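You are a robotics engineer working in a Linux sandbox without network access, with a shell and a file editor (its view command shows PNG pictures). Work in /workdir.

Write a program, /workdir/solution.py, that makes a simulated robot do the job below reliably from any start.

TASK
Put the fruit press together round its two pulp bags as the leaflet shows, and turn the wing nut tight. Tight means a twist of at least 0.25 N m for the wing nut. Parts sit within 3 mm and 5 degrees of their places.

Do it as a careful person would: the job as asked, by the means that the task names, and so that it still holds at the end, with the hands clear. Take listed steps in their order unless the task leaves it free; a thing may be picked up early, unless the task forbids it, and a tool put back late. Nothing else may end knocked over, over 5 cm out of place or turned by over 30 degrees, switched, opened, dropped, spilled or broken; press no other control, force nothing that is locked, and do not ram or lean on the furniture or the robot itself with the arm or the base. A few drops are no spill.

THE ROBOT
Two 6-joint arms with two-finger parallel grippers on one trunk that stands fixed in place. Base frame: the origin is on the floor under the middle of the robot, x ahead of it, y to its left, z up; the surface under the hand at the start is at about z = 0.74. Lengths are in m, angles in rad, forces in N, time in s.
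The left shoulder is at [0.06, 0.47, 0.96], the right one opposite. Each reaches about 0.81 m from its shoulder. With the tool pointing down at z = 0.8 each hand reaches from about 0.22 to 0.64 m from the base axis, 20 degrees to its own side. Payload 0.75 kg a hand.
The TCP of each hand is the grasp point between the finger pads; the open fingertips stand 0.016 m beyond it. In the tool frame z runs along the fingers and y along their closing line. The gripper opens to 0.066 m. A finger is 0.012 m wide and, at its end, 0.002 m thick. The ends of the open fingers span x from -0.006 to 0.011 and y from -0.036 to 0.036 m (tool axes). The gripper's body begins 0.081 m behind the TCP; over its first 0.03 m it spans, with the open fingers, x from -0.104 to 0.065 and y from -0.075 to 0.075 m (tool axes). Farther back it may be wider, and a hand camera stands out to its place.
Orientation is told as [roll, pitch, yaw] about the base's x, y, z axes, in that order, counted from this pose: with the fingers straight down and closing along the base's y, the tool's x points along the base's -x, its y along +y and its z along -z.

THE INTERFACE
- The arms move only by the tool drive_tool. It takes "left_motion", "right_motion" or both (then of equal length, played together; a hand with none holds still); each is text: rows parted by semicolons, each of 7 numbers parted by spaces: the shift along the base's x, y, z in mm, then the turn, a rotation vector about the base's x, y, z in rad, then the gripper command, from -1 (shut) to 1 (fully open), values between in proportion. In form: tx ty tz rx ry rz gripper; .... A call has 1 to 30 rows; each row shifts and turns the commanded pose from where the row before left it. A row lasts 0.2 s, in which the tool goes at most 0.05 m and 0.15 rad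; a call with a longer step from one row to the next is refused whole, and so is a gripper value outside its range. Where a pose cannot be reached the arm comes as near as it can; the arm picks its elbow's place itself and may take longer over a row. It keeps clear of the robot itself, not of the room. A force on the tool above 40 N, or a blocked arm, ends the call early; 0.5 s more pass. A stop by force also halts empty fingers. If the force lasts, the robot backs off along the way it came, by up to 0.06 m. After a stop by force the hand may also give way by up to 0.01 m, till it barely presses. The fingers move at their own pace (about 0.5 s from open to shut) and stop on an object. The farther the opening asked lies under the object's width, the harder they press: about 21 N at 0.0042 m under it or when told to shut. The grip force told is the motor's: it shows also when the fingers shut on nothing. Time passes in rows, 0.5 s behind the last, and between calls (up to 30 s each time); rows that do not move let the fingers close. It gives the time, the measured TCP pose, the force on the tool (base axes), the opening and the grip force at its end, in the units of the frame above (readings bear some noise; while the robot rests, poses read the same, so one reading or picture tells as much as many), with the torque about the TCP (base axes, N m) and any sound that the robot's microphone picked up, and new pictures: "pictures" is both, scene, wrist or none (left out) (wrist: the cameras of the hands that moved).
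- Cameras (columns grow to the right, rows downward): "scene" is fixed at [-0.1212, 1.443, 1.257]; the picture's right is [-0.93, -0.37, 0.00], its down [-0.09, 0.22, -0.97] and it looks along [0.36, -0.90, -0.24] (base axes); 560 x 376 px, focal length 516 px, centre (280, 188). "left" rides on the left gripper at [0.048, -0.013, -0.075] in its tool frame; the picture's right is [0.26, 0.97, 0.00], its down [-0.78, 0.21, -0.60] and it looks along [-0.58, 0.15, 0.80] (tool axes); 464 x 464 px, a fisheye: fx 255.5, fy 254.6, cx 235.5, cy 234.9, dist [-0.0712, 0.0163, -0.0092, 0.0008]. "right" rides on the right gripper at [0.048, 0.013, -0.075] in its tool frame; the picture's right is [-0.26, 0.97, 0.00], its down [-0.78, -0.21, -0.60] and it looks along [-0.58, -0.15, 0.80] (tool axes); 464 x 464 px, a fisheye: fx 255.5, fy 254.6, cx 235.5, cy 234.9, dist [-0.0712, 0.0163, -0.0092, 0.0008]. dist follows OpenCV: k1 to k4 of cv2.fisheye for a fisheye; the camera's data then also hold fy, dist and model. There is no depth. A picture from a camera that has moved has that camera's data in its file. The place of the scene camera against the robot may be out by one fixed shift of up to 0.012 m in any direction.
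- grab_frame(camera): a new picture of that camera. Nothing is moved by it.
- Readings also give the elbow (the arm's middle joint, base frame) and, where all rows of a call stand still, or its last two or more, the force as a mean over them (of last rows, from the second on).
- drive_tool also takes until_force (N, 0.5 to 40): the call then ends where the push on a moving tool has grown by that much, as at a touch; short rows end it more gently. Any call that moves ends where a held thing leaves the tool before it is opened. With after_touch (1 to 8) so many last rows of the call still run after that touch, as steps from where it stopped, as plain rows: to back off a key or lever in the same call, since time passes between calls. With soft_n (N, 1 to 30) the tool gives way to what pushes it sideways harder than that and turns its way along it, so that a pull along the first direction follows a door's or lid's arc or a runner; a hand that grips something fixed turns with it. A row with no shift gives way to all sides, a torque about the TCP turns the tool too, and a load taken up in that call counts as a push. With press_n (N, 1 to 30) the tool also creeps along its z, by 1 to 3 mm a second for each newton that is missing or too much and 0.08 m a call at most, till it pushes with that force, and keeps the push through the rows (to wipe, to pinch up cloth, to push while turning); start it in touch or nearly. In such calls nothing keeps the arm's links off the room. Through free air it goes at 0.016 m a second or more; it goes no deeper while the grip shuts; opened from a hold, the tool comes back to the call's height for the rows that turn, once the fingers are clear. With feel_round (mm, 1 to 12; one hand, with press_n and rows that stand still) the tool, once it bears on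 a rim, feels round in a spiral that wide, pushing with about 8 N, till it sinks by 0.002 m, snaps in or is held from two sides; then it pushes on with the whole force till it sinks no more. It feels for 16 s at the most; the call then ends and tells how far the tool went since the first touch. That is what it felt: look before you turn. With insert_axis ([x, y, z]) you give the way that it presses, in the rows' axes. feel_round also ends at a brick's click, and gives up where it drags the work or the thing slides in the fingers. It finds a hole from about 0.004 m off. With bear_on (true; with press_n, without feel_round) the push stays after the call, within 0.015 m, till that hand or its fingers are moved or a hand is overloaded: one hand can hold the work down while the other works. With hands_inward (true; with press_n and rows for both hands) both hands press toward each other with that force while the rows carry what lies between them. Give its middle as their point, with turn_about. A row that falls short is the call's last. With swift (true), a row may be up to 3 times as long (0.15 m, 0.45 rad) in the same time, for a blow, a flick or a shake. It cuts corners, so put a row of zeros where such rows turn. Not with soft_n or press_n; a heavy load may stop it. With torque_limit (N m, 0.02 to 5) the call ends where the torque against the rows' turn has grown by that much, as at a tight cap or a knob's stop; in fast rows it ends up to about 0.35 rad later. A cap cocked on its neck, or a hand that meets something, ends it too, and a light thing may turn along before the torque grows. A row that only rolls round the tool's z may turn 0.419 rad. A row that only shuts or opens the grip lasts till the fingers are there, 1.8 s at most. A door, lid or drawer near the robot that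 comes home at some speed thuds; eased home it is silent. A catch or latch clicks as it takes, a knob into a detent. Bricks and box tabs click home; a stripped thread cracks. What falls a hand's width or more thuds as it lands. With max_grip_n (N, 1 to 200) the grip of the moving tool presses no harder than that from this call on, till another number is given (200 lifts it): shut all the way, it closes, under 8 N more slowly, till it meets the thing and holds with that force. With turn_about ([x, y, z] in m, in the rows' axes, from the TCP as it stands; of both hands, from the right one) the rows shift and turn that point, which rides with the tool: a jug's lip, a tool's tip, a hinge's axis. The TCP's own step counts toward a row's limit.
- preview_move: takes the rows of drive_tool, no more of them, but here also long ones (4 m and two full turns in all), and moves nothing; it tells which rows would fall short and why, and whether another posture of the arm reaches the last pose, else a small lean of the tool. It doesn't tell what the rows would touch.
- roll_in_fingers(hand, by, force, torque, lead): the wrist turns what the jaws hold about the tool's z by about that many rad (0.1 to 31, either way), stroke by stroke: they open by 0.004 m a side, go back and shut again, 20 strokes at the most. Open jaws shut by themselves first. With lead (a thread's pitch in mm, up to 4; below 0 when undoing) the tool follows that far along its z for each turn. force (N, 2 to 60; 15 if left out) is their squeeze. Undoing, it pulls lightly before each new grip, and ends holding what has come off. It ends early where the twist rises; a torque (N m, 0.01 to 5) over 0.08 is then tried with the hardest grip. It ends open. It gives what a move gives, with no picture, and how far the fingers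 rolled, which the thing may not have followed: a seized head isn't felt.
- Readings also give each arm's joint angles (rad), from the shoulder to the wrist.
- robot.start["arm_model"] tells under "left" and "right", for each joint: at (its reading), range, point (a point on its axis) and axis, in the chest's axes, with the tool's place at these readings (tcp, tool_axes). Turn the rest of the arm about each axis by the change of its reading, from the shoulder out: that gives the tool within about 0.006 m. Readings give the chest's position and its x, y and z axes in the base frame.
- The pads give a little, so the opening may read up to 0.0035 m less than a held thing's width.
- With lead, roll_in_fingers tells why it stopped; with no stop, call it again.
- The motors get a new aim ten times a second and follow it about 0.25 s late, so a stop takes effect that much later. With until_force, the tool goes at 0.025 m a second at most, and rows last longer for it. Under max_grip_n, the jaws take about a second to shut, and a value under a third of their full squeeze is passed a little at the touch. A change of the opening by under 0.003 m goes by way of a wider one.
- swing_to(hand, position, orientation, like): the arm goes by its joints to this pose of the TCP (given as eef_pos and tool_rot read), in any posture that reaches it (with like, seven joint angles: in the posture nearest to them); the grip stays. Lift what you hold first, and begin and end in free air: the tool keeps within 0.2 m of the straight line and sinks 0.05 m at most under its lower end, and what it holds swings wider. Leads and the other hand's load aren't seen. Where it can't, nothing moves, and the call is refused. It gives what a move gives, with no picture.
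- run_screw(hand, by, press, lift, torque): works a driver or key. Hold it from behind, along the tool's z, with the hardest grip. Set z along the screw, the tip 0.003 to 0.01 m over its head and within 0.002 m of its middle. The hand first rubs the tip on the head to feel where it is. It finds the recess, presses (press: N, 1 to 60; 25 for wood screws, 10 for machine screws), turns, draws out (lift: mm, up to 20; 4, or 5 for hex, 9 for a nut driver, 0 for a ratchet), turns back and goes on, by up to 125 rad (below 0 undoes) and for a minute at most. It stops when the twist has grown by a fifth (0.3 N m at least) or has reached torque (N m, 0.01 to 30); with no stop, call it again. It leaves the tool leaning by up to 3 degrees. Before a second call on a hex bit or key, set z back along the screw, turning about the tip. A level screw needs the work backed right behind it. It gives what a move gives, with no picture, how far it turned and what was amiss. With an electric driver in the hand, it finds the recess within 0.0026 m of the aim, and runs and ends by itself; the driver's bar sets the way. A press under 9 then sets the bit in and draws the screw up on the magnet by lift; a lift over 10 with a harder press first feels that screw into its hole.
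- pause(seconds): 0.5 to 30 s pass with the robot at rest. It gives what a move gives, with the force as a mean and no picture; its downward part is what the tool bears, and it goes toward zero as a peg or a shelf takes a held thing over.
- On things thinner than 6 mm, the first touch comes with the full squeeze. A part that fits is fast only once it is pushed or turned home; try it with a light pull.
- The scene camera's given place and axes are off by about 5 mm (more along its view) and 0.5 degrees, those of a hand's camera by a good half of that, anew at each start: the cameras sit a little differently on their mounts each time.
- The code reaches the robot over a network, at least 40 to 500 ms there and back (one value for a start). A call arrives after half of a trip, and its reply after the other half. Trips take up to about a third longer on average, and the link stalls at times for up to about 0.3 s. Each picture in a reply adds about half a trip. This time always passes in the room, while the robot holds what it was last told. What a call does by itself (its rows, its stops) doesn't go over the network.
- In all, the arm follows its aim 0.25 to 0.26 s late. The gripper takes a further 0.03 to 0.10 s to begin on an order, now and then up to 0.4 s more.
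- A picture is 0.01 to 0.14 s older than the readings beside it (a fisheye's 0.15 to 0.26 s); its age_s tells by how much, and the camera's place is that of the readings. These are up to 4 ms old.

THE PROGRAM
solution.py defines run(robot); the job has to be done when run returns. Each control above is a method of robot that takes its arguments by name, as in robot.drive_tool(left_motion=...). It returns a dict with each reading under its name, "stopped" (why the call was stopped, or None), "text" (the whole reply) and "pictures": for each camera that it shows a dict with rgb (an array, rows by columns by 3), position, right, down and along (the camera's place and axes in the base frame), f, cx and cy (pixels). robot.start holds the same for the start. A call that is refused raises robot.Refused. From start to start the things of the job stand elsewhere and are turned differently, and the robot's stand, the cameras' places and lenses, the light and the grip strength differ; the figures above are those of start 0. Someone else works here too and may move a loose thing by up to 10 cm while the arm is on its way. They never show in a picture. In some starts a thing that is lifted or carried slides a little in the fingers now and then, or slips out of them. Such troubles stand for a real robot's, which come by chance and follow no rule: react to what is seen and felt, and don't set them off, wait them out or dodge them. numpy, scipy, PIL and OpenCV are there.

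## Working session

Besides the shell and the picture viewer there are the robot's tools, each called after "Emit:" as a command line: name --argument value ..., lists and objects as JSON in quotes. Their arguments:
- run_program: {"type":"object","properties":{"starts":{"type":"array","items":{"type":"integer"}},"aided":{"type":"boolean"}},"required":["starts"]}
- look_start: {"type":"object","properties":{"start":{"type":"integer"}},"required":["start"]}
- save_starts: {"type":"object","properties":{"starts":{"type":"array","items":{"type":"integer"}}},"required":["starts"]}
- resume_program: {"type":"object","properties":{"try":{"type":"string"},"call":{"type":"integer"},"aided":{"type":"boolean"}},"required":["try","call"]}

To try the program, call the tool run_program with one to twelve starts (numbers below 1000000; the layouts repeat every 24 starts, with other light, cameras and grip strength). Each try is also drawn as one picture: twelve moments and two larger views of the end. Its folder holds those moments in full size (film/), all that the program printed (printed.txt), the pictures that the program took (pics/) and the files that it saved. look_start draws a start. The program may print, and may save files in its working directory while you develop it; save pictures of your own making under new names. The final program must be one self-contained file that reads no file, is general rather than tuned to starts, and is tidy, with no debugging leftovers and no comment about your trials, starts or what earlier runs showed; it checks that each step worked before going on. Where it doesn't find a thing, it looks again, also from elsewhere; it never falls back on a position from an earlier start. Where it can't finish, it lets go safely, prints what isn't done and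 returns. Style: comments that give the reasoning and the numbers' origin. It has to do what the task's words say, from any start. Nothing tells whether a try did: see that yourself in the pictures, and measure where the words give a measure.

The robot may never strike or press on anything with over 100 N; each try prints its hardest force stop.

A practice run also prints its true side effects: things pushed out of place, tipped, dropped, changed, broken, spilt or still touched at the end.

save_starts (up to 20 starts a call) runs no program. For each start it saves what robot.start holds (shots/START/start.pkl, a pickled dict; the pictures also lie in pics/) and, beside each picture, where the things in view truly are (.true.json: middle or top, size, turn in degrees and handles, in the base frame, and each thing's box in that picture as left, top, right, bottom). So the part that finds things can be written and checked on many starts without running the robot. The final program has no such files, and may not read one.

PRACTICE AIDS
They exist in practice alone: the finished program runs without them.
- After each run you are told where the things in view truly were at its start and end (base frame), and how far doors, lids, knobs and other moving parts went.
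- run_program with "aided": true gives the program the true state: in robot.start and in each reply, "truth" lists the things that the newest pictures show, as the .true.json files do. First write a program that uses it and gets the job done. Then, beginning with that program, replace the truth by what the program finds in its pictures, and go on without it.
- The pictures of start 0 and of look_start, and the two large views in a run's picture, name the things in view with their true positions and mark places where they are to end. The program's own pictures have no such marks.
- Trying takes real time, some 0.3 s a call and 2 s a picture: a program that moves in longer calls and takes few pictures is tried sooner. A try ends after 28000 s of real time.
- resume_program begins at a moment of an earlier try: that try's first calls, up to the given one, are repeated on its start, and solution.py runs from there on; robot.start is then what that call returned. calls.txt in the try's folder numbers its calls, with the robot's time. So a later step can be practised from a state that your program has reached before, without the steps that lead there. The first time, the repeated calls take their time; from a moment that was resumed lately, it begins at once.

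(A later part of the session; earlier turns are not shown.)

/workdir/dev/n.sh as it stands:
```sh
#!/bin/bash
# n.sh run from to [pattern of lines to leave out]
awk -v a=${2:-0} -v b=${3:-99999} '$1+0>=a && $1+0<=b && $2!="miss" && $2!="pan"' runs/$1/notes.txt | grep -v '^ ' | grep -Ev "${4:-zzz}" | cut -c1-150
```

Emit:
run_program --starts '[265,266,267,268,269,271,275,276,277,278]' --aided true

```text
start 265: the program ran to its end; ended at 1491 s after 934 calls; force stops 0; side effects: none; picture: runs/027_start265/film.png
truly, at the start (base frame, m): press pan middle [0.494, -0.039, 0.84], turned -91.0 degrees; drain screen middle [0.367, -0.238, 0.761], turned 85.0 degrees; pulp bag middle [0.31, 0.061, 0.783], turned 101.0 degrees; pulp bag middle [0.413, 0.255, 0.79], turned 102.0 degrees; stave middle [0.59, 0.368, 0.805], turned -90.0 degrees; stave middle [0.59, 0.296, 0.805], turned -90.0 degrees; stave middle [0.59, 0.224, 0.805], turned -90.0 degrees; stave middle [0.59, 0.152, 0.805], turned -90.0 degrees; stave middle [0.525, 0.368, 0.805], turned -90.0 degrees; stave middle [0.525, 0.296, 0.805], turned -90.0 degrees; stave middle [0.525, 0.224, 0.805], turned -90.0 degrees; stave middle [0.525, 0.152, 0.805], turned -90.0 degrees; basket hoop middle [0.523, -0.304, 0.77], turned 98.0 degrees; pressing plate middle [0.322, -0.454, 0.774], turned -38.0 degrees; thrust washer middle [0.284, 0.171, 0.748], turned -133.0 degrees; wing nut middle [0.311, 0.386, 0.768], turned 135.0 degrees
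truly, at the end (base frame, m): press pan middle [0.334, -0.051, 0.84], turned -105.0 degrees; pulp bag middle [0.321, -0.046, 0.828], turned 76.0 degrees; pulp bag middle [0.374, -0.063, 0.828], turned -105.0 degrees; stave middle [0.333, -0.115, 0.84], turned -15.0 degrees; stave middle [0.289, -0.039, 0.84], turned -105.0 degrees; stave middle [0.409, -0.071, 0.84], turned -105.0 degrees; stave middle [0.38, -0.109, 0.84], turned -150.0 degrees; stave middle [0.295, -0.086, 0.84], turned -60.0 degrees; stave middle [0.365, 0.005, 0.84], turned -15.0 degrees; stave middle [0.318, -0.001, 0.84], turned -150.0 degrees; stave middle [0.404, -0.024, 0.84], turned -60.0 degrees; basket hoop middle [0.35, -0.054, 0.897], turned -105.0 degrees; pressing plate middle [0.35, -0.054, 0.893], turned 43.0 degrees; thrust washer middle [0.349, -0.054, 0.921], turned -58.0 degrees; wing nut middle [0.349, -0.055, 0.942], turned 131.0 degrees; muslin middle [0.4, -0.733, 0.759], its own corners [[0.305, -0.773, 0.741], [0.348, -0.7, 0.741], [0.453, -0.709, 0.741], [0.394, -0.804, 0.742]], 23% lying open
The press is together and its wing nut is tight.

start 266: the program ran to its end; ended at 776 s after 363 calls; force stops 0; side effects: none; picture: runs/027_start266/film.png
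truly, at the start (base frame, m): press pan middle [0.45, 0.02, 0.84], turned -90.0 degrees; drain screen middle [0.277, -0.183, 0.761], turned -133.0 degrees; pulp bag middle [0.623, 0.427, 0.78], turned 0.0 degrees; pulp bag middle [0.365, 0.196, 0.79], turned 84.0 degrees; stave middle [0.54, 0.418, 0.805], turned -90.0 degrees; stave middle [0.54, 0.346, 0.805], turned -90.0 degrees; stave middle [0.54, 0.274, 0.805], turned -90.0 degrees; stave middle [0.54, 0.202, 0.805], turned -90.0 degrees; stave middle [0.475, 0.418, 0.805], turned -90.0 degrees; stave middle [0.475, 0.346, 0.805], turned -90.0 degrees; stave middle [0.475, 0.274, 0.805], turned -90.0 degrees; stave middle [0.475, 0.202, 0.805], turned -90.0 degrees; basket hoop middle [0.48, -0.225, 0.77], turned -90.0 degrees; pressing plate middle [0.337, -0.416, 0.774], turned 10.0 degrees; thrust washer middle [0.393, 0.544, 0.743], turned -178.0 degrees; wing nut middle [0.455, 0.484, 0.758], turned -8.0 degrees
truly, at the end (base frame, m): press pan middle [0.339, 0.065, 0.84], turned -82.0 degrees; drain screen middle [0.354, 0.068, 0.796], turned 175.0 degrees; pulp bag middle [0.384, 0.07, 0.828], turned -85.0 degrees; pulp bag middle [0.325, 0.063, 0.828], turned 97.0 degrees; stave middle [0.539, 0.418, 0.805], turned -90.0 degrees; stave middle [0.539, 0.346, 0.805], turned -90.0 degrees; stave middle [0.539, 0.274, 0.805], turned -90.0 degrees; stave middle [0.539, 0.202, 0.805], turned -90.0 degrees; stave middle [0.474, 0.418, 0.805], turned -90.0 degrees; stave middle [0.474, 0.346, 0.805], turned -90.0 degrees; stave middle [0.474, 0.274, 0.805], turned -90.0 degrees; stave middle [0.474, 0.202, 0.805], turned -90.0 degrees; basket hoop middle [0.48, -0.225, 0.77], turned -90.0 degrees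; pressing plate middle [0.337, -0.416, 0.774], turned 10.0 degrees; thrust washer middle [0.393, 0.544, 0.743], turned -178.0 degrees; wing nut middle [0.455, 0.484, 0.758], turned -8.0 degrees
Setback: the pulp bag is not where it was.
Setback: the pulp bag was in the way of the fingers.
Setback: no hand can take the pulp bag to its place.
Setback: no hand can take the pulp bag to its place.
Setback: no hand can take the pulp bag to its place.
Setback: no hand can take the pulp bag to its place.
Setback: no hand can take the pulp bag to its place.
Not done: not in place: pulp bag (1), stave (8), basket hoop (1), pressing plate (1), thrust washer (1), wing nut (1); the wing nut is not tight.

start 267: the program ran to its end; ended at 2980 s after 1346 calls; force stops 0; side effects: none; picture: runs/027_start267/film.png
truly, at the start (base frame, m): press pan middle [0.534, 0.061, 0.84], turned -91.0 degrees; drain screen middle [0.438, -0.191, 0.761], turned -180.0 degrees; pulp bag middle [0.722, 0.46, 0.78], turned 138.0 degrees; pulp bag middle [0.476, 0.422, 0.79], turned 120.0 degrees; stave middle [0.64, 0.468, 0.805], turned -90.0 degrees; stave middle [0.64, 0.396, 0.805], turned -90.0 degrees; stave middle [0.64, 0.324, 0.805], turned -90.0 degrees; stave middle [0.64, 0.252, 0.805], turned -90.0 degrees; stave middle [0.575, 0.468, 0.805], turned -90.0 degrees; stave middle [0.575, 0.396, 0.805], turned -90.0 degrees; stave middle [0.575, 0.324, 0.805], turned -90.0 degrees; stave middle [0.575, 0.252, 0.805], turned -90.0 degrees; basket hoop middle [0.622, -0.257, 0.77], turned -117.0 degrees; pressing plate middle [0.375, -0.378, 0.772], turned 12.0 degrees; thrust washer middle [0.347, 0.127, 0.743], turned -164.0 degrees; wing nut middle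 [0.404, 0.522, 0.763], turned 8.0 degrees
truly, at the end (base frame, m): press pan middle [0.369, 0.087, 0.84], turned -90.0 degrees; pulp bag middle [0.354, 0.089, 0.828], turned 89.0 degrees; pulp bag middle [0.41, 0.087, 0.828], turned -91.0 degrees; stave middle [0.321, 0.087, 0.84], turned -90.0 degrees; stave middle [0.516, 0.157, 0.744], turned 25.0 degrees; stave middle [0.384, 0.149, 0.84], turned 180.0 degrees; stave middle [0.34, 0.132, 0.84], turned -135.0 degrees; stave middle [0.575, 0.468, 0.805], turned -90.0 degrees; stave middle [0.575, 0.396, 0.805], turned -90.0 degrees; stave middle [0.575, 0.324, 0.805], turned -90.0 degrees; stave middle [0.575, 0.252, 0.805], turned -90.0 degrees; basket hoop middle [0.622, -0.257, 0.77], turned -117.0 degrees; pressing plate middle [0.375, -0.378, 0.772], turned 12.0 degrees; thrust washer middle [0.449, 0.312, 0.753], turned -136.0 degrees; wing nut middle [0.404, 0.522, 0.763], turned 8.0 degrees; muslin middle [0.45, -0.633, 0.759], its own corners [[0.355, -0.673, 0.741], [0.398, -0.6, 0.741], [0.503, -0.609, 0.741], [0.444, -0.704, 0.742]], 23% lying open
Setback: the stave does not go into its place.
Setback: the stave is not in its place.
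Setback: not to be found: stave.
Setback: not to be found: stave.
Setback: not to be found: stave.
Setback: not to be found: stave.
Not done: not in place: stave (5), basket hoop (1), pressing plate (1), thrust washer (1), wing nut (1); the wing nut is not tight.

start 268: the program ran to its end; ended at 3131 s after 1336 calls; force stops 0; side effects: none; picture: runs/027_start268/film.png
truly, at the start (base frame, m): press pan middle [0.51, -0.075, 0.84], turned 98.0 degrees; drain screen middle [0.366, -0.318, 0.761], turned 105.0 degrees; pulp bag middle [0.476, 0.369, 0.788], turned -112.0 degrees; pulp bag middle [0.481, 0.192, 0.79], turned -103.0 degrees; stave middle [0.64, 0.318, 0.805], turned -90.0 degrees; stave middle [0.64, 0.246, 0.805], turned -90.0 degrees; stave middle [0.64, 0.174, 0.805], turned -90.0 degrees; stave middle [0.64, 0.102, 0.805], turned -90.0 degrees; stave middle [0.575, 0.318, 0.805], turned -90.0 degrees; stave middle [0.575, 0.246, 0.805], turned -90.0 degrees; stave middle [0.575, 0.174, 0.805], turned -90.0 degrees; stave middle [0.575, 0.102, 0.805], turned -90.0 degrees; basket hoop middle [0.587, -0.364, 0.77], turned 82.0 degrees; pressing plate middle [0.38, -0.504, 0.775], turned -30.0 degrees; thrust washer middle [0.327, 0.154, 0.743], turned -66.0 degrees; wing nut middle [0.652, 0.396, 0.758], turned -43.0 degrees
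truly, at the end (base frame, m): stave middle [0.479, -0.103, 0.84], turned -81.0 degrees; stave middle [0.468, -0.15, 0.84], turned -126.0 degrees; stave middle [0.575, 0.174, 0.805], turned -90.0 degrees; basket hoop middle [0.587, -0.364, 0.77], turned 82.0 degrees; pressing plate middle [0.38, -0.504, 0.775], turned -30.0 degrees; thrust washer middle [0.327, 0.154, 0.743], turned -66.0 degrees; wing nut middle [0.652, 0.396, 0.758], turned -43.0 degrees; muslin middle [0.45, -0.783, 0.759], its own corners [[0.355, -0.823, 0.741], [0.398, -0.75, 0.741], [0.504, -0.758, 0.741], [0.444, -0.854, 0.742]], 23% lying open
Setback: the stave is not where it was.
Setback: the stave is not in its place.
Setback: not to be found: stave.
Setback: not to be found: stave.
Setback: not to be found: stave.
Setback: not to be found: stave.
Not done: not in place: stave (2), basket hoop (1), pressing plate (1), thrust washer (1), wing nut (1); the wing nut is not tight.

start 269: the program ran to its end; ended at 2225 s after 1095 calls; force stops 0; side effects: none; picture: runs/027_start269/film.png
truly, at the start (base frame, m): press pan middle [0.492, -0.017, 0.84], turned -85.0 degrees; drain screen middle [0.302, -0.247, 0.761], turned -168.0 degrees; pulp bag middle [0.324, 0.33, 0.79], turned 145.0 degrees; pulp bag middle [0.673, 0.286, 0.78], turned 147.0 degrees; stave middle [0.593, 0.369, 0.805], turned -90.0 degrees; stave middle [0.593, 0.297, 0.805], turned -90.0 degrees; stave middle [0.593, 0.225, 0.805], turned -90.0 degrees; stave middle [0.593, 0.153, 0.805], turned -90.0 degrees; stave middle [0.528, 0.369, 0.805], turned -90.0 degrees; stave middle [0.528, 0.297, 0.805], turned -90.0 degrees; stave middle [0.528, 0.225, 0.805], turned -90.0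 degrees; stave middle [0.528, 0.153, 0.805], turned -90.0 degrees; basket hoop middle [0.527, -0.341, 0.77], turned -105.0 degrees; pressing plate middle [0.324, -0.434, 0.775], turned 145.0 degrees; thrust washer middle [0.305, -0.085, 0.743], turned -164.0 degrees; wing nut middle [0.47, 0.423, 0.758], turned -4.0 degrees
truly, at the end (base frame, m): press pan middle [0.347, -0.07, 0.84], turned -94.0 degrees; pulp bag middle [0.333, -0.067, 0.828], turned 86.0 degrees; pulp bag middle [0.39, -0.073, 0.828], turned -95.0 degrees; stave middle [0.41, -0.03, 0.84], turned -49.0 degrees; stave middle [0.315, -0.111, 0.84], turned -49.0 degrees; stave middle [0.424, -0.076, 0.84], turned -94.0 degrees; stave middle [0.3, -0.066, 0.84], turned -94.0 degrees; stave middle [0.321, -0.024, 0.84], turned -139.0 degrees; stave middle [0.367, -0.009, 0.84], turned -4.0 degrees; stave middle [0.403, -0.118, 0.84], turned -139.0 degrees; stave middle [0.357, -0.133, 0.84], turned 176.0 degrees; basket hoop middle [0.363, -0.072, 0.897], turned -94.0 degrees; pressing plate middle [0.362, -0.07, 0.893], turned 173.0 degrees; thrust washer middle [0.362, -0.07, 0.921], turned -167.0 degrees; wing nut middle [0.362, -0.071, 0.942], turned 146.0 degrees; muslin middle [0.4, -0.733, 0.759], its own corners [[0.305, -0.773, 0.741], [0.348, -0.7, 0.741], [0.453, -0.709, 0.741], [0.394, -0.804, 0.742]], 23% lying open
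Setback: the stave does not go into its place.
The press is together and its wing nut is tight.

start 271: the program ran to its end; ended at 593 s after 310 calls; force stops 0; side effects: none; picture: runs/027_start271/film.png
truly, at the start (base frame, m): press pan middle [0.475, -0.023, 0.84], turned -93.0 degrees; drain screen middle [0.335, -0.228, 0.761], turned -78.0 degrees; pulp bag middle [0.327, 0.38, 0.79], turned -157.0 degrees; pulp bag middle [0.668, 0.405, 0.78], turned 87.0 degrees; stave middle [0.59, 0.368, 0.805], turned -90.0 degrees; stave middle [0.59, 0.296, 0.805], turned -90.0 degrees; stave middle [0.59, 0.224, 0.805], turned -90.0 degrees; stave middle [0.59, 0.152, 0.805], turned -90.0 degrees; stave middle [0.525, 0.368, 0.805], turned -90.0 degrees; stave middle [0.525, 0.296, 0.805], turned -90.0 degrees; stave middle [0.525, 0.224, 0.805], turned -90.0 degrees; stave middle [0.525, 0.152, 0.805], turned -90.0 degrees; basket hoop middle [0.542, -0.265, 0.77], turned -178.0 degrees; pressing plate middle [0.452, -0.441, 0.775], turned 55.0 degrees; thrust washer middle [0.27, -0.105, 0.743], turned -97.0 degrees; wing nut middle [0.46, 0.445, 0.758], turned -162.0 degrees
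truly, at the end (base frame, m): press pan middle [0.338, -0.055, 0.84], turned -99.0 degrees; drain screen middle [0.353, -0.058, 0.796], turned -90.0 degrees; pulp bag middle [0.324, -0.054, 0.828], turned 82.0 degrees; pulp bag middle [0.383, -0.063, 0.828], turned -100.0 degrees; stave middle [0.59, 0.368, 0.805], turned -90.0 degrees; stave middle [0.59, 0.296, 0.805], turned -90.0 degrees; stave middle [0.59, 0.224, 0.805], turned -90.0 degrees; stave middle [0.59, 0.152, 0.805], turned -90.0 degrees; stave middle [0.525, 0.368, 0.805], turned -90.0 degrees; stave middle [0.525, 0.296, 0.805], turned -90.0 degrees; stave middle [0.525, 0.224, 0.805], turned -90.0 degrees; stave middle [0.525, 0.152, 0.805], turned -90.0 degrees; basket hoop middle [0.542, -0.265, 0.77], turned -178.0 degrees; pressing plate middle [0.452, -0.441, 0.775], turned 55.0 degrees; thrust washer middle [0.387, -0.281, 0.753], turned -155.0 degrees; wing nut middle [0.46, 0.445, 0.758], turned -162.0 degrees
Setback: the thrust washer slipped out of the fingers.
Setback: the pulp bag was in the way of the fingers.
Setback: the pulp bag was in the way of the fingers.
Setback: no hand can take the pulp bag to its place.
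Setback: no hand can take the pulp bag to its place.
Setback: no hand can take the pulp bag to its place.
Setback: no hand can take the pulp bag to its place.
Setback: no hand can take the pulp bag to its place.
Not done: not in place: pulp bag (1), stave (8), basket hoop (1), pressing plate (1), thrust washer (1), wing nut (1); the wing nut is not tight.

start 275: the program ran to its end; ended at 518 s after 232 calls; force stops 0; side effects: none; picture: runs/027_start275/film.png
truly, at the start (base frame, m): press pan middle [0.476, -0.036, 0.84], turned -82.0 degrees; drain screen middle [0.373, -0.283, 0.761], turned -164.0 degrees; pulp bag middle [0.427, 0.228, 0.79], turned -56.0 degrees; pulp bag middle [0.69, 0.342, 0.78], turned -51.0 degrees; stave middle [0.59, 0.368, 0.805], turned -90.0 degrees; stave middle [0.59, 0.296, 0.805], turned -90.0 degrees; stave middle [0.59, 0.224, 0.805], turned -90.0 degrees; stave middle [0.59, 0.152, 0.805], turned -90.0 degrees; stave middle [0.525, 0.368, 0.805], turned -90.0 degrees; stave middle [0.525, 0.296, 0.805], turned -90.0 degrees; stave middle [0.525, 0.224, 0.805], turned -90.0 degrees; stave middle [0.525, 0.152, 0.805], turned -90.0 degrees; basket hoop middle [0.525, -0.298, 0.77], turned -88.0 degrees; pressing plate middle [0.381, -0.512, 0.772], turned 3.0 degrees; thrust washer middle [0.292, 0.133, 0.75], turned -121.0 degrees; wing nut middle [0.377, 0.426, 0.758], turned -173.0 degrees
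truly, at the end (base frame, m): press pan middle [0.365, -0.064, 0.84], turned -83.0 degrees; drain screen middle [0.379, -0.061, 0.796], turned -103.0 degrees; pulp bag middle [0.352, -0.067, 0.828], turned 102.0 degrees; pulp bag middle [0.408, -0.06, 0.828], turned -84.0 degrees; stave middle [0.59, 0.296, 0.805], turned -90.0 degrees; stave middle [0.59, 0.224, 0.805], turned -90.0 degrees; stave middle [0.59, 0.152, 0.805], turned -90.0 degrees; stave middle [0.525, 0.368, 0.805], turned -90.0 degrees; stave middle [0.525, 0.296, 0.805], turned -90.0 degrees; stave middle [0.525, 0.224, 0.805], turned -90.0 degrees; stave middle [0.525, 0.152, 0.805], turned -90.0 degrees; basket hoop middle [0.525, -0.298, 0.77], turned -88.0 degrees; pressing plate middle [0.381, -0.512, 0.772], turned 3.0 degrees; thrust washer middle [0.292, 0.133, 0.75], turned -121.0 degrees; wing nut middle [0.377, 0.426, 0.758], turned -173.0 degrees; muslin middle [0.4, -0.733, 0.759], its own corners [[0.305, -0.773, 0.741], [0.348, -0.7, 0.741], [0.453, -0.709, 0.741], [0.394, -0.804, 0.742]], 23% lying open
Setback: the drain screen is not where it was.
Setback: no hand can take the pulp bag to its place.
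Setback: no hand can take the pulp bag to its place.
Setback: no hand can take the pulp bag to its place.
Setback: no hand can take the pulp bag to its place.
Setback: no hand can take the pulp bag to its place.
Not done: not in place: pulp bag (1), stave (8), basket hoop (1), pressing plate (1), thrust washer (1), wing nut (1); the wing nut is not tight.

start 276: the program ran to its end; ended at 2760 s after 1221 calls; force stops 0; side effects: none; picture: runs/027_start276/film.png
truly, at the start (base frame, m): press pan middle [0.55, 0.02, 0.84], turned -90.0 degrees; drain screen middle [0.361, -0.139, 0.761], turned 4.0 degrees; pulp bag middle [0.497, 0.443, 0.79], turned -139.0 degrees; pulp bag middle [0.727, 0.339, 0.78], turned -127.0 degrees; stave middle [0.639, 0.417, 0.805], turned -90.0 degrees; stave middle [0.639, 0.345, 0.805], turned -90.0 degrees; stave middle [0.639, 0.273, 0.805], turned -90.0 degrees; stave middle [0.639, 0.201, 0.805], turned -90.0 degrees; stave middle [0.574, 0.417, 0.805], turned -90.0 degrees; stave middle [0.574, 0.345, 0.805], turned -90.0 degrees; stave middle [0.574, 0.273, 0.805], turned -90.0 degrees; stave middle [0.574, 0.201, 0.805], turned -90.0 degrees; basket hoop middle [0.589, -0.278, 0.77], turned -14.0 degrees; pressing plate middle [0.358, -0.389, 0.775], turned -57.0 degrees; thrust washer middle [0.349, -0.027, 0.743], turned 138.0 degrees; wing nut middle [0.42, 0.264, 0.768], turned -155.0 degrees
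truly, at the end (base frame, m): press pan middle [0.362, 0.08, 0.84], turned -80.0 degrees; stave middle [0.366, 0.144, 0.84], turned 10.0 degrees; stave middle [0.574, 0.417, 0.805], turned -90.0 degrees; stave middle [0.574, 0.345, 0.805], turned -90.0 degrees; stave middle [0.574, 0.201, 0.805], turned -90.0 degrees; basket hoop middle [0.589, -0.278, 0.77], turned -14.0 degrees; pressing plate middle [0.358, -0.389, 0.775], turned -57.0 degrees; thrust washer middle [0.415, 0.515, 0.743], turned -81.0 degrees; wing nut middle [0.42, 0.264, 0.768], turned -155.0 degrees; muslin middle [0.45, -0.683, 0.759], its own corners [[0.355, -0.723, 0.741], [0.398, -0.65, 0.741], [0.503, -0.659, 0.741], [0.444, -0.754, 0.742]], 23% lying open
Setback: the stave is not in its place.
Setback: not to be found: stave.
Setback: not to be found: stave.
Setback: not to be found: stave.
Setback: not to be found: stave.
Not done: not in place: stave (4), basket hoop (1), pressing plate (1), thrust washer (1), wing nut (1); the wing nut is not tight.

start 277: the program ran to its end; ended at 1320 s after 816 calls; force stops 0; side effects: none; picture: runs/027_start277/film.png
truly, at the start (base frame, m): press pan middle [0.434, -0.132, 0.84], turned 84.0 degrees; drain screen middle [0.342, -0.412, 0.761], turned -102.0 degrees; pulp bag middle [0.421, 0.334, 0.78], turned 4.0 degrees; pulp bag middle [0.366, 0.125, 0.79], turned 91.0 degrees; stave middle [0.57, 0.27, 0.805], turned -90.0 degrees; stave middle [0.57, 0.198, 0.805], turned -90.0 degrees; stave middle [0.571, 0.126, 0.805], turned -90.0 degrees; stave middle [0.571, 0.054, 0.805], turned -90.0 degrees; stave middle [0.505, 0.269, 0.805], turned -90.0 degrees; stave middle [0.505, 0.197, 0.805],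 turned -90.0 degrees; stave middle [0.506, 0.125, 0.805], turned -90.0 degrees; stave middle [0.506, 0.053, 0.805], turned -90.0 degrees; basket hoop middle [0.514, -0.391, 0.77], turned -93.0 degrees; pressing plate middle [0.324, -0.593, 0.771], turned -92.0 degrees; thrust washer middle [0.302, 0.229, 0.753], turned 107.0 degrees; wing nut middle [0.672, 0.255, 0.758], turned -142.0 degrees
truly, at the end (base frame, m): press pan middle [0.431, -0.13, 0.84], turned 82.0 degrees; pulp bag middle [0.387, -0.124, 0.828], turned 80.0 degrees; stave middle [0.466, -0.09, 0.84], turned -53.0 degrees; stave middle [0.379, -0.078, 0.84], turned -143.0 degrees; stave middle [0.354, -0.119, 0.84], turned -98.0 degrees; stave middle [0.424, -0.066, 0.84], turned 172.0 degrees; basket hoop middle [0.417, -0.129, 0.898], turned -98.0 degrees; pressing plate middle [0.417, -0.127, 0.893], turned -5.0 degrees; thrust washer middle [0.416, -0.128, 0.921], turned -65.0 degrees; wing nut middle [0.672, 0.255, 0.758], turned -142.0 degrees; muslin middle [0.4, -0.833, 0.759], its own corners [[0.305, -0.873, 0.741], [0.348, -0.8, 0.741], [0.453, -0.809, 0.741], [0.394, -0.904, 0.742]], 23% lying open
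Setback: no room to put the pulp bag down.
Setback: the pulp bag was in the way of the fingers.
Setback: the stave is not where it was.
Setback: no hand can take the wing nut to its place.
Setback: no hand can take the wing nut to its place.
Setback: no hand can take the wing nut to its place.
Setback: no hand can take the wing nut to its place.
Setback: no hand can take the wing nut to its place.
Not done: not in place: wing nut (1); the wing nut is not tight.

start 278: the program ran to its end; ended at 1116 s after 657 calls; force stops 0; side effects: none; picture: runs/027_start278/film.png
truly, at the start (base frame, m): press pan middle [0.543, 0.03, 0.84], turned -90.0 degrees; drain screen middle [0.407, -0.236, 0.761], turned 86.0 degrees; pulp bag middle [0.496, 0.481, 0.786], turned -76.0 degrees; pulp bag middle [0.471, 0.24, 0.79], turned 150.0 degrees; stave middle [0.632, 0.423, 0.805], turned -87.0 degrees; stave middle [0.635, 0.351, 0.805], turned -87.0 degrees; stave middle [0.638, 0.279, 0.805], turned -87.0 degrees; stave middle [0.642, 0.207, 0.805], turned -87.0 degrees; stave middle [0.567, 0.42, 0.805], turned -87.0 degrees; stave middle [0.57, 0.348, 0.805], turned -87.0 degrees; stave middle [0.573, 0.276, 0.805], turned -87.0 degrees; stave middle [0.577, 0.204, 0.805], turned -87.0 degrees; basket hoop middle [0.6, -0.307, 0.77], turned 59.0 degrees; pressing plate middle [0.371, -0.413, 0.774], turned 40.0 degrees; thrust washer middle [0.337, 0.101, 0.743], turned -52.0 degrees; wing nut middle [0.328, 0.348, 0.762], turned 78.0 degrees
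truly, at the end (base frame, m): press pan middle [0.362, 0.078, 0.84], turned -79.0 degrees; pulp bag middle [0.348, 0.076, 0.828], turned 102.0 degrees; stave middle [0.438, 0.093, 0.84], turned -80.0 degrees; stave middle [0.412, 0.133, 0.84], turned -35.0 degrees; stave middle [0.365, 0.143, 0.84], turned -169.0 degrees; stave middle [0.325, 0.116, 0.84], turned -124.0 degrees; stave middle [0.428, 0.046, 0.84], turned -124.0 degrees; stave middle [0.316, 0.07, 0.84], turned -79.0 degrees; stave middle [0.342, 0.03, 0.84], turned -34.0 degrees; stave middle [0.388, 0.02, 0.84], turned 11.0 degrees; basket hoop middle [0.378, 0.083, 0.898], turned 101.0 degrees; pressing plate middle [0.378, 0.082, 0.893], turned 160.0 degrees; thrust washer middle [0.376, 0.082, 0.921], turned -49.0 degrees; wing nut middle [0.327, 0.348, 0.762], turned 79.0 degrees; muslin middle [0.45, -0.683, 0.759], its own corners [[0.355, -0.723, 0.741], [0.398, -0.65, 0.741], [0.503, -0.658, 0.741], [0.444, -0.754, 0.742]], 23% lying open
Setback: no hand can take the wing nut to its place.
Setback: no hand can take the wing nut to its place.
Setback: no hand can take the wing nut to its place.
Setback: no hand can take the wing nut to its place.
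Setback: no hand can take the wing nut to its place.
Not done: not in place: wing nut (1); the wing nut is not tight.
```

```bash
cd /workdir; for s in 266 271 275; do echo "== $s"; grep -E "^[0-9]+ +(sits pulp|RESEAT|OFF|TROUBLE|put pulp|pick pulp|relay|in press|next pulp|aside)" runs/027_start$s/notes.txt | cut -c1-140 | head -32; done
```

```text
== 266
87 pick pulp bag left 6 0.61 0.878 95 [-0.4 -0.3 0.5 3.8 -3.0 7.7]
94 put pulp bag left False 0.0326 0
161 next pulp bag [0.063 0.477] [0.587 0.998] 1
166 pick pulp bag left 47 0.553 0.807 83 [-1.6 2.0 1.1 20.5 -11.7 -1.0]
177 put pulp bag left True 0.0253 0
180 put pulp bag left True 0.00392 0
189 aside [-0.3 -0.4 -2.7 0.9 -7.3 -6.6]
195 sits pulp bag 0.761 146 [-0.5 -0.6 -1.6 -4.4 -14.9 -16.4]
195 next pulp bag [0.587] [0.587] 0
199 pick pulp bag left 9 0 0.119 95 [1.5 -1.0 0.2 4.6 3.6 -8.4]
199 TROUBLE the pulp bag is not where it was
208 next pulp bag [0.887] [0.887] 0
210 pick pulp bag left 9 0.558 0.771 95 [-1.3 -0.2 0.0 -8.3 -1.3 4.4]
217 put pulp bag left True 0.848 0.012
228 put pulp bag left True 0.83 0.004
234 aside [0.1 0.7 -6.4 11.8 2.7 -4.8]
240 sits pulp bag 0.743 182 [0.5 2.1 -1.1 2.3 -18.9 -5.4]
240 sits pulp bag 0.685 115 [6.0 -3.2 -3.5 32.1 -62.4 -89.4]
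244 sits pulp bag 0.743 252 [2.8 -4.0 -1.5 -7.9 -24.3 -107.0]
244 RESEAT pulp bag
244 next pulp bag [1.6] [1.6] 0
244 relay pulp bag 1.6 1.8
247 pick pulp bag left 48 0.537 0.78 79 [-0.3 1.0 0.0 4.3 -2.8 2.8]
256 put pulp bag left True 0.809 0.012
260 aside [-0.0 0.4 -13.0 5.2 8.9 -2.7]
266 sits pulp bag 0.78 151 [3.3 0.7 -1.8 -10.6 -20.2 33.4]
266 sits pulp bag 0.787 124 [-0.2 -1.6 -2.0 -6.3 -18.3 -1.4]
271 sits pulp bag 0.777 316 [2.8 1.0 -1.9 -11.4 -12.9 36.6]
271 RESEAT pulp bag
271 next pulp bag [2.0] [2.0] 0
271 relay pulp bag 2.0 2.6
274 pick pulp bag left 11 0.543 0.779 82 [0.3 -0.2 0.5 -3.3 -0.9 0.9]
== 271
90 TROUBLE the thrust washer slipped out of the fingers
150 next pulp bag [0.4 7.0] [0.9 inf] 1
150 relay pulp bag inf 3.9
153 pick pulp bag left 24 0.656 0.889 103 [-1.5 -0.6 0.5 -22.1 -11.8 -5.8]
160 TROUBLE the pulp bag was in the way of the fingers
170 next pulp bag [0.4 7.0] [0.9 inf] 1
170 relay pulp bag inf 3.9
172 pick pulp bag left 74 0.668 0.907 102 [-1.6 -1.3 0.8 -2.7 9.7 -0.5]
179 put pulp bag left False 0.0353 0
194 pick pulp bag left 47 0.568 0.788 93 [1.9 -1.0 -1.2 10.0 -8.7 -5.4]
201 put pulp bag left True 0.0412 0
210 aside [-0.3 -0.7 -1.5 6.6 -6.8 -2.9]
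217 sits pulp bag 0.728 146 [-0.2 -0.5 -1.6 -9.5 -20.5 6.0]
217 next pulp bag [0.873] [0.873] 0
219 pick pulp bag left 9 0.634 0.876 95 [0.5 -1.5 -1.0 -5.0 -6.5 5.7]
229 put pulp bag left True 0.932 0.004
238 aside [1.1 1.8 -6.3 18.5 1.8 -2.4]
248 sits pulp bag 0.816 179 [0.8 1.3 -1.7 8.8 -14.2 -15.9]
248 sits pulp bag 0.786 108 [5.2 -2.2 -3.3 41.3 -47.8 -111.4]
253 sits pulp bag 0.741 239 [3.1 -3.4 -1.6 -2.2 -19.7 -137.8]
253 RESEAT pulp bag
253 next pulp bag [1.2] [1.2] 0
256 pick pulp bag left 47 0.493 0.724 81 [-0.4 1.8 1.0 9.5 -4.8 -3.6]
265 put pulp bag left True 0.733 0.012
270 aside [-0.5 -0.0 -13.1 7.3 7.0 -6.0]
277 sits pulp bag 0.787 149 [3.6 1.3 -1.6 0.8 -34.5 16.4]
277 sits pulp bag 0.801 132 [0.8 -0.9 -1.4 -12.9 -18.5 13.7]
282 sits pulp bag 0.742 305 [3.2 1.1 -1.4 -4.6 -25.7 20.0]
282 RESEAT pulp bag
282 next pulp bag [2.1] [2.1] 0
282 relay pulp bag 2.1 2.4
284 pick pulp bag left 11 0.486 0.707 84 [0.9 0.3 0.5 -2.1 -5.3 4.6]
== 275
118 TROUBLE the drain screen is not where it was
161 next pulp bag [0.834 0.453] [1.4 1.0] 0
164 pick pulp bag left 9 0.462 0.637 96 [-1.1 -1.0 0.3 13.6 12.0 3.3]
171 put pulp bag left True 0.0698 0
178 aside [0.3 -0.8 -4.6 -4.5 1.1 -2.2]
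185 sits pulp bag 0.68 201 [-2.5 0.4 -1.2 -4.6 -5.5 -0.7]
190 sits pulp bag 0.657 376 [-2.7 0.4 -1.6 -0.4 -4.3 0.3]
190 RESEAT pulp bag
190 next pulp bag [0.2 1.2] [0.6 1.2] 1
194 pick pulp bag left 47 0.508 0.706 93 [-1.2 2.5 -1.2 18.5 -8.3 -4.1]
203 put pulp bag left True 1.0 0
213 aside [-2.2 0.0 -11.8 11.5 3.0 -2.9]
223 sits pulp bag 0.752 120 [-0.0 -1.9 -2.0 -3.9 -14.1 -14.7]
223 next pulp bag [10.0] [inf] 0
223 relay pulp bag inf inf
223 TROUBLE no hand can take the pulp bag to its place
226 next pulp bag [10.0] [inf] 0
226 relay pulp bag inf inf
226 TROUBLE no hand can take the pulp bag to its place
229 next pulp bag [10.0] [inf] 0
229 relay pulp bag inf inf
229 TROUBLE no hand can take the pulp bag to its place
229 next pulp bag [10.0] [inf] 0
229 relay pulp bag inf inf
229 TROUBLE no hand can take the pulp bag to its place
229 next pulp bag [10.0] [inf] 0
229 relay pulp bag inf inf
229 TROUBLE no hand can take the pulp bag to its place
```

```bash
cd /workdir; python dev/acc.py 027_start2{67,68,69,76} 2>&1 | grep -E "stave" | cut -c1-330
```

```text
tart267 325 stave l: above [-1 -1 25] 0° t1 | end [0 0 0] 0° t0
tart267 353 stave l: above [ 0 -2 28] 0° t0 | end [-1 -1  0] -1° t0
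tart267 379 stave l: above [-4  2 25] -3° t3 | caught [-3 -2 23] -3° t3 above [-1  7 28] -2° t4 | caught [-4  4 23] -2° t4 above [-3  5 30] -2° t4 | caught [-4  3 23] -2° t4 above [-4  5 29] -2° t4 | caught [-3  5 22] -2° t3 above [-5  4 31] -1° t3 | caught [-5  2 23] -1° t4 above [-3  3 30] 0° t4 | caught [-1  0 20] 0° t7 above
tart267 447 stave l: above [ 1 -4 33] 1° t3 | caught [-2 -1 20] 1° t5 above [ 0 -2 33] 0° t0 | end [0 0 0] 0° t0
tart267 487 stave l: above [-4  0 28] -3° t1 | caught [-4 -1 22] -3° t2 above [-3  3 27] -3° t2 | caught [-4  1 22] -3° t3 above [-4  5 35] -3° t1 | caught [-4  0 22] -2° t1 above [-2  5 36] -3° t2 | caught [-1  5 21] -2° t4 | end [-1  1  0] 0° t0
tart268 202 stave l: above [ 2  0 27] 0° t2 | end [-1  0  0] 0° t0
tart268 232 stave r: above [-2  2 25] -1° t1 | end [ 0 -1  0] 0° t0
tart268 263 stave l: above [-1  2 27] 1° t0 | end [-1  0  0] 0° t0
tart268 298 stave r: above [ 1  1 26] 0° t2 | end [-1 -1  0] 0° t0
tart268 333 stave l: above [ 1  1 31] 0° t1 | end [-1  0  0] 0° t0
tart268 367 stave l: above [ 0  0 21] 0° t1 | end [-1  0  0] 0° t0
tart268 416 stave l: above [ 0 -1 23] 0° t0 | end [-1  0  0] 0° t0
tart268 454 stave l: above [-1 -1 26] 0° t2 | end [-1  0  0] 0° t0
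tart268 484 stave l: above [ 0  1 25] -3° t1 | caught [-2  2 21] -3° t1 above [ 0 -3 39] -4° t5 | caught [-2  0 20] -3° t6 | end [-1  0  0] 0° t0
tart269 328 stave l: above [-1  0 24] 1° t0 | end [-1 -1  0] 0° t0
tart269 361 stave r: above [-1 -1 24] 0° t0 | end [-1  0  0] 0° t0
tart269 390 stave l: above [ 0 -2 25] 0° t0 | end [-1  0  0] 0° t0
tart269 424 stave r: above [-1 -1 26] 0° t0 | caught [-2  0 19] 0° t0 above [-1  0 27] -1° t0 | end [-1 -1  0] 0° t0
tart269 465 stave l: above [-1  0 26] 0° t0 | caught [-1 -1 19] 0° t0 above [-2  0 28] 0° t0 | caught [ 0  0 19] 0° t1 above [ 1 -3 29] 0° t0 | caught [ 3 -4 22] 0° t1 above [ 0  1 26] 0° t0 | caught [ 0 -1 19] 0° t1 above [-2 -2 25] 0° t1 | caught [-1 -2 19] 1° t1 above [ 0 -3 26] 0° t1 | caught [ 3 -4 22] 1° t0 above [-3  0 25
tart269 535 stave l: above [ 0 -1 24] 0° t0 | caught [-2  1 20] 0° t0 above [-1  2 26] 0° t0 | end [-1 -1  0] 0° t0
tart269 574 stave l: above [-2 -1 25] 1° t0 | end [-2 -1  0] 0° t0
tart269 600 stave l: above [ 0 -1 25] -1° t1 | caught [-2 -3 21] -2° t1 above [-1 -1 24] -1° t1 | end [-1  0  0] 0° t0
tart269 637 stave l: above [-1  0 25] 1° t0 | end [-1  0  0] 0° t0
tart269 665 stave l: above [-1  0 26] 0° t1 | end [-1  0  0] 0° t0
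tart269 693 stave l: above [-1  1 23] 0° t1 | end [-1  0  0] 0° t0
tart276 268 stave l: above [-2  0 25] 0° t0 | end [-1  0  0] 0° t0
tart276 294 stave l: above [-1  2 25] 0° t1 | end [-1  0  0] 0° t0
tart276 325 stave l: above [-2  0 24] 1° t0 | end [-1  0  0] 0° t0
tart276 352 stave l: above [-1 -1 28] 0° t0 | end [-1 -1  0] 0° t0
tart276 378 stave l: above [ 0  3 28] 1° t2 | end [-2  1  0] 0° t0
```

```bash
cd /workdir; for s in 267 268 276; do echo "== $s"; grep -nE "TROUBLE" runs/027_start$s/notes.txt | head -3; done; dev/n.sh 027_start276 365 440 "down|push" | head -40; echo; dev/n.sh 027_start268 470 560 "down|push" | head -40
```

```text
== 267
363:445 TROUBLE the stave does not go into its place
454:538 TROUBLE the stave is not in its place
465:754 TROUBLE not to be found: stave
== 268
298:390 TROUBLE the stave is not where it was
418:513 TROUBLE the stave is not in its place
429:734 TROUBLE not to be found: stave
== 276
308:405 TROUBLE the stave is not in its place
319:627 TROUBLE not to be found: stave
325:824 TROUBLE not to be found: stave
367 sits stave 0.8 98 [-0.0 -0.4 -1.9 -3.6 2.2 1.8]
367 sits stave 0.763 103 [0.5 -0.1 -1.8 -12.3 -6.2 -0.3]
367 sits stave 0.839 122 [0.2 -0.3 -1.2 0.9 -8.3 4.9]
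367 sits stave 0.929 81 [-0.2 0.3 -1.5 -3.1 8.5 -4.5]
367 check 2
367 checkpoint stave t 662.0 cpu 74.4 MB 284
367 next stave [0.006 0.006 0.006 0.006] [0.006 0.006 0.006 0.006] 3
370 pick stave left 3 0.449 0.718 90 [-1.0 -0.2 0.4 17.1 3.9 -12.4]
370    true pick [-0.6 -5.2 2.3] yaw 0 tilt 0 0.3
376 shut 0.0077 0.009 [0.2 -0.3 -0.2 0.3 2.7 1.2]
378 held  0.856 0.863 62 [0.4 0.6 -1.4 -4.4 2.5 -1.1]
378    true held [0.1 -5.0 0.9] yaw -1 tilt 0 0.5
378 put stave left True 0.0104 0
382 held  0.513 0.565 60 [-5.4 1.9 1.6 -10.5 -41.6 14.6]
382    true held [-0.4 -0.8 1.2] yaw 0 tilt 1 2.8
401 sits stave 0.704 59 [-4.9 -0.4 -1.2 6.5 86.2 14.8]
401 sits stave 0.753 60 [0.7 -1.4 -2.0 -31.2 -10.4 -10.7]
401 sits stave 0.749 75 [1.2 -0.4 -1.8 -4.8 -19.3 6.6]
401 sits stave 0.172 111 [-0.8 1.7 0.1 13.3 -32.2 -19.8]
401 sits stave 0.809 39 [0.8 -1.4 -1.0 -13.7 0.8 -0.4]
405 sits stave 0.184 173 [-2.7 0.4 -1.3 -14.6 -5.8 -38.3]
405 check 4
405 TROUBLE the stave is not in its place
408 checkpoint stave t 721.4 cpu 76.7 MB 284
416 in press stave 0.128 114 -0.546 [1.1 5.0 -0.9 -49.2 -3.6 -54.8]

473 sits stave 0.671 49 [-0.9 0.1 -1.8 -2.6 40.6 -21.3]
473 sits stave 0.65 108 [0.2 -0.5 -2.2 -9.6 6.4 -6.3]
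473 sits stave 0.683 90 [0.8 -0.5 -3.6 -26.0 -16.1 -4.3]
473 sits stave 0.776 132 [0.2 -0.1 -1.6 4.7 -2.9 -3.3]
473 sits stave 0.757 76 [-0.9 -0.3 -2.7 4.0 21.9 16.0]
473 sits stave 0.798 122 [0.1 -0.4 -1.4 -2.8 -14.2 -12.5]
473 check 2
473 checkpoint stave t 873.4 cpu 54.6 MB 295
473 next stave [1.5 2.0] [1.5 2.0] 1
473 relay stave 2.0 1.5
475 pick stave left 10 0.593 0.855 91 [0.2 -3.4 -0.6 -17.7 -11.5 9.3]
475    true pick [-4.8 0.5 0.7] yaw -1 tilt 0 1.5
482 shut 0.0078 0.009 [-0.2 1.0 -0.9 -5.7 -9.0 -2.8]
484 held  0.807 0.818 69 [1.5 -0.2 -2.9 8.7 20.1 -5.8]
484    true held [-3.7 -2.2 -1.3] yaw 0 tilt 1 0.5
484 put stave left True 0.514 0
488 held  0.757 0.758 67 [0.5 2.1 -0.7 -40.8 -0.8 -32.8]
488    true held [-7.2 -1.8 0.8] yaw -3 tilt 0 0.8
491 caught 0.0133 [-3.1 3.9 -19.7 19.4 2.4 -7.4] (-3.5 3.9 8.6)
493 put stave left True 0.316 0
495 held SLID 0.596 0.738 72 [5.7 0.3 13.8 -6.1 -45.8 -7.9]
495    true held [-7.2 0.3 15.2] yaw -3 tilt 3 2.4
500 caught -0.002 [-3.4 6.2 -4.7 28.9 8.0 -2.8] (-2.9 3.6 6.6)
508 sits stave 0.666 96 [1.0 0.1 -0.8 -2.3 -13.0 -1.5]
508 sits stave 0.864 69 [-1.7 0.3 -1.0 3.2 -34.3 -11.9]
508 sits stave 0.814 116 [0.0 -0.0 -1.6 1.9 -2.3 1.1]
508 sits stave 0.825 110 [-0.0 -0.2 -1.7 -1.8 3.6 11.2]
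508 sits stave 0.777 66 [0.3 0.6 -1.3 -2.2 -10.8 7.2]
508 sits stave 0.7 96 [0.1 -0.3 -1.4 -5.5 -7.7 -7.6]
508 sits stave 0.347 96 [2.5 1.1 -4.7 6.0 30.4 -58.5]
513 sits stave 0.331 196 [2.3 -7.2 1.8 7.6 23.1 -79.0]
513 check 4
513 TROUBLE the stave is not in its place
516 checkpoint stave t 948.0 cpu 57.4 MB 295
527 in press stave 0.322 168 0.315 [-28.8 -17.2 -6.8 172.9 286.5 -217.4]
```

```bash
cd /workdir; awk '$1+0>=368 && $1+0<=560' runs/027_start267/notes.txt | grep -E "held|pick|caught|put|TROUBLE|sits|in press|shut|stopped" | cut -c1-130 | head -90
```

```text
370 pick stave left 3 0.463 0.826 90 [-2.3 0.4 0.1 3.1 15.7 -6.4]
370    true pick [7.0 -10.2 1.8] yaw 0 tilt 0 1.0
377 shut 0.008 0.009 [-0.8 0.7 2.9 -7.9 2.5 2.6]
379 held  0.856 0.822 58 [-1.5 1.0 0.6 -11.9 -10.6 1.6]
379    true held [5.4 -9.8 2.1] yaw -1 tilt 1 0.4
379 put stave left True 0.0433 0
382 held  0.498 0.652 58 [-3.5 2.3 4.0 -18.6 -41.1 -35.8]
382    true held [-1.7 -5.5 -0.3] yaw -3 tilt 0 2.3
386 caught 0.0133 [-5.3 4.9 -21.7 19.1 22.9 -4.0] (-0.1 -1.1 14.2)
388 put stave left True 0.00255 0
390 held SLID 0.504 0.655 59 [-7.4 2.4 3.7 -11.5 -50.9 6.2]
390    true held [-7.1 -1.7 2.9] yaw -3 tilt 5 3.0
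397 caught 0.0133 [-2.8 3.2 -18.8 23.6 4.3 -3.6] (2.8 -0.2 13.7)
399 put stave left True 0.00273 0
401 held  0.667 0.696 59 [-4.3 1.4 1.3 -11.7 -37.8 10.1]
401    true held [-7.8 -1.8 4.5] yaw -3 tilt 5 2.6
407 caught 0.0133 [-3.2 2.5 -17.3 15.7 6.3 -5.8] (4.2 -0.2 13.9)
409 put stave left True 0.00281 0
411 held  0.722 0.788 58 [-0.9 -0.5 0.1 1.6 -14.4 2.4]
411    true held [-6.2 -2.6 4.2] yaw -2 tilt 5 1.3
415 caught 0.0133 [-0.5 -0.4 -16.7 1.0 3.0 1.2] (-1.5 2.5 10.2)
417 put stave left True 0.00316 0
419 held  0.77 0.715 57 [-0.3 -3.0 0.2 21.8 -13.2 17.5]
419    true held [-2.8 -3.9 5.2] yaw -1 tilt 3 1.3
422 caught 0.0133 [-3.1 3.2 -17.0 11.0 11.6 1.2] (1.5 -0.3 11.9)
424 put stave left True 0.00298 0
426 held  0.68 0.69 58 [-2.8 0.6 0.5 4.5 -16.3 9.8]
426    true held [-5.7 -3.2 5.9] yaw -1 tilt 5 1.2
433 caught 0.0063 [-6.9 5.1 -12.6 22.5 16.8 -2.4] (3.2 -1.1 10.7)
435 put stave left True 0.00285 0
437 held SLID 0.677 0.757 59 [13.3 -0.6 0.8 -4.0 133.1 42.3]
437    true held [-2.1 -4.2 7.7] yaw 2 tilt 8 7.4
437 put stave left True 0.00764 0
439 held  0.59 0.637 59 [1.2 -0.3 -0.2 1.7 9.7 -1.4]
439    true held [-2.0 -4.0 7.5] yaw 2 tilt 1 0.5
443 caught 0.0063 [-6.3 5.4 -12.5 19.8 21.8 -9.0] (1.0 -1.8 10.4)
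445 TROUBLE the stave does not go into its place
447 put stave left True 0.016 0
451 held  0.737 0.859 59 [6.4 -1.8 -0.8 11.7 46.3 -17.4]
451    true held [0.1 -1.3 7.6] yaw 1 tilt 5 2.8
457 caught 0.0063 [-3.6 6.4 -11.3 17.2 12.8 -4.6] (-0.3 -1.5 10.5)
459 put stave left True 0.0029 0
461 held  0.828 0.843 61 [9.0 -2.1 -1.7 15.0 73.8 -13.9]
461    true held [0.5 -3.4 8.3] yaw 0 tilt 6 4.0
461 put stave left True 0.00486 0
463 held  0.837 0.835 60 [0.5 -0.0 -0.6 2.2 16.3 -6.3]
463    true held [0.6 -2.6 7.6] yaw 0 tilt 2 1.0
475 sits stave 0.851 116 [0.2 -0.3 -1.3 -4.9 -0.5 3.5]
475 sits stave 0.916 118 [-0.1 0.4 -1.9 -1.5 -1.0 5.1]
475 sits stave 0.914 56 [0.2 0.2 -0.5 3.0 5.1 -20.5]
477 pick stave left 3 0.628 0.917 90 [-3.3 2.3 0.1 15.7 26.6 -23.2]
477    true pick [5.7 -9.9 1.6] yaw -1 tilt 0 0.9
485 shut 0.0082 0.009 [2.6 0.7 0.8 -12.0 -8.6 2.7]
487 held  0.861 0.814 59 [-1.5 1.3 0.2 -4.9 -12.1 4.8]
487    true held [4.9 -9.4 1.0] yaw -1 tilt 0 0.1
487 put stave left True 0.0401 0
490 held  0.462 0.621 59 [-2.5 2.3 1.2 -18.0 -17.3 -29.9]
490    true held [-1.7 -5.2 1.3] yaw -3 tilt 0 1.2
497 caught 0.0133 [-3.7 4.7 -19.0 15.9 18.2 1.7] (1.3 -1.2 13.7)
499 put stave left True 0.00278 0
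501 held  0.551 0.567 59 [-0.1 -0.2 1.2 13.0 11.4 -5.3]
501    true held [-3.7 -4.7 2.3] yaw -3 tilt 3 1.2
505 caught 0.0133 [-4.0 4.0 -18.5 17.2 12.1 0.2] (2.9 -2.0 11.7)
507 put stave left True 0.00282 0
509 held SLID 0.547 0.632 62 [4.3 -0.3 6.8 9.4 48.7 -1.8]
509    true held [-4.8 -4.0 10.6] yaw -3 tilt 4 2.6
517 caught 0.0063 [-5.1 4.0 -10.7 17.4 17.1 -4.5] (1.2 0.1 12.5)
519 put stave left True 0.00273 0
521 held  0.533 0.57 61 [-0.1 0.1 -0.0 -0.1 -2.3 3.3]
521    true held [-5.4 -3.2 11.0] yaw -3 tilt 2 0
526 caught 0.0063 [-3.7 2.6 -9.4 11.2 15.8 3.3] (0.9 -1.1 9.1)
534 sits stave 0.838 112 [0.1 0.5 -2.2 1.4 7.3 -7.2]
534 sits stave 0.267 84 [5.3 -7.4 -3.0 7.1 3.1 48.3]
534 sits stave 0.884 86 [0.0 0.3 -2.1 -3.4 0.4 -5.8]
534 sits stave 0.849 104 [-0.1 0.7 -2.6 11.9 7.4 8.5]
538 sits stave 0.266 174 [4.0 -8.9 1.7 -13.3 24.7 84.4]
538 TROUBLE the stave is not in its place
549 in press stave 0.214 206 -0.361 [-9.3 10.3 4.0 121.9 75.9 73.8]
```

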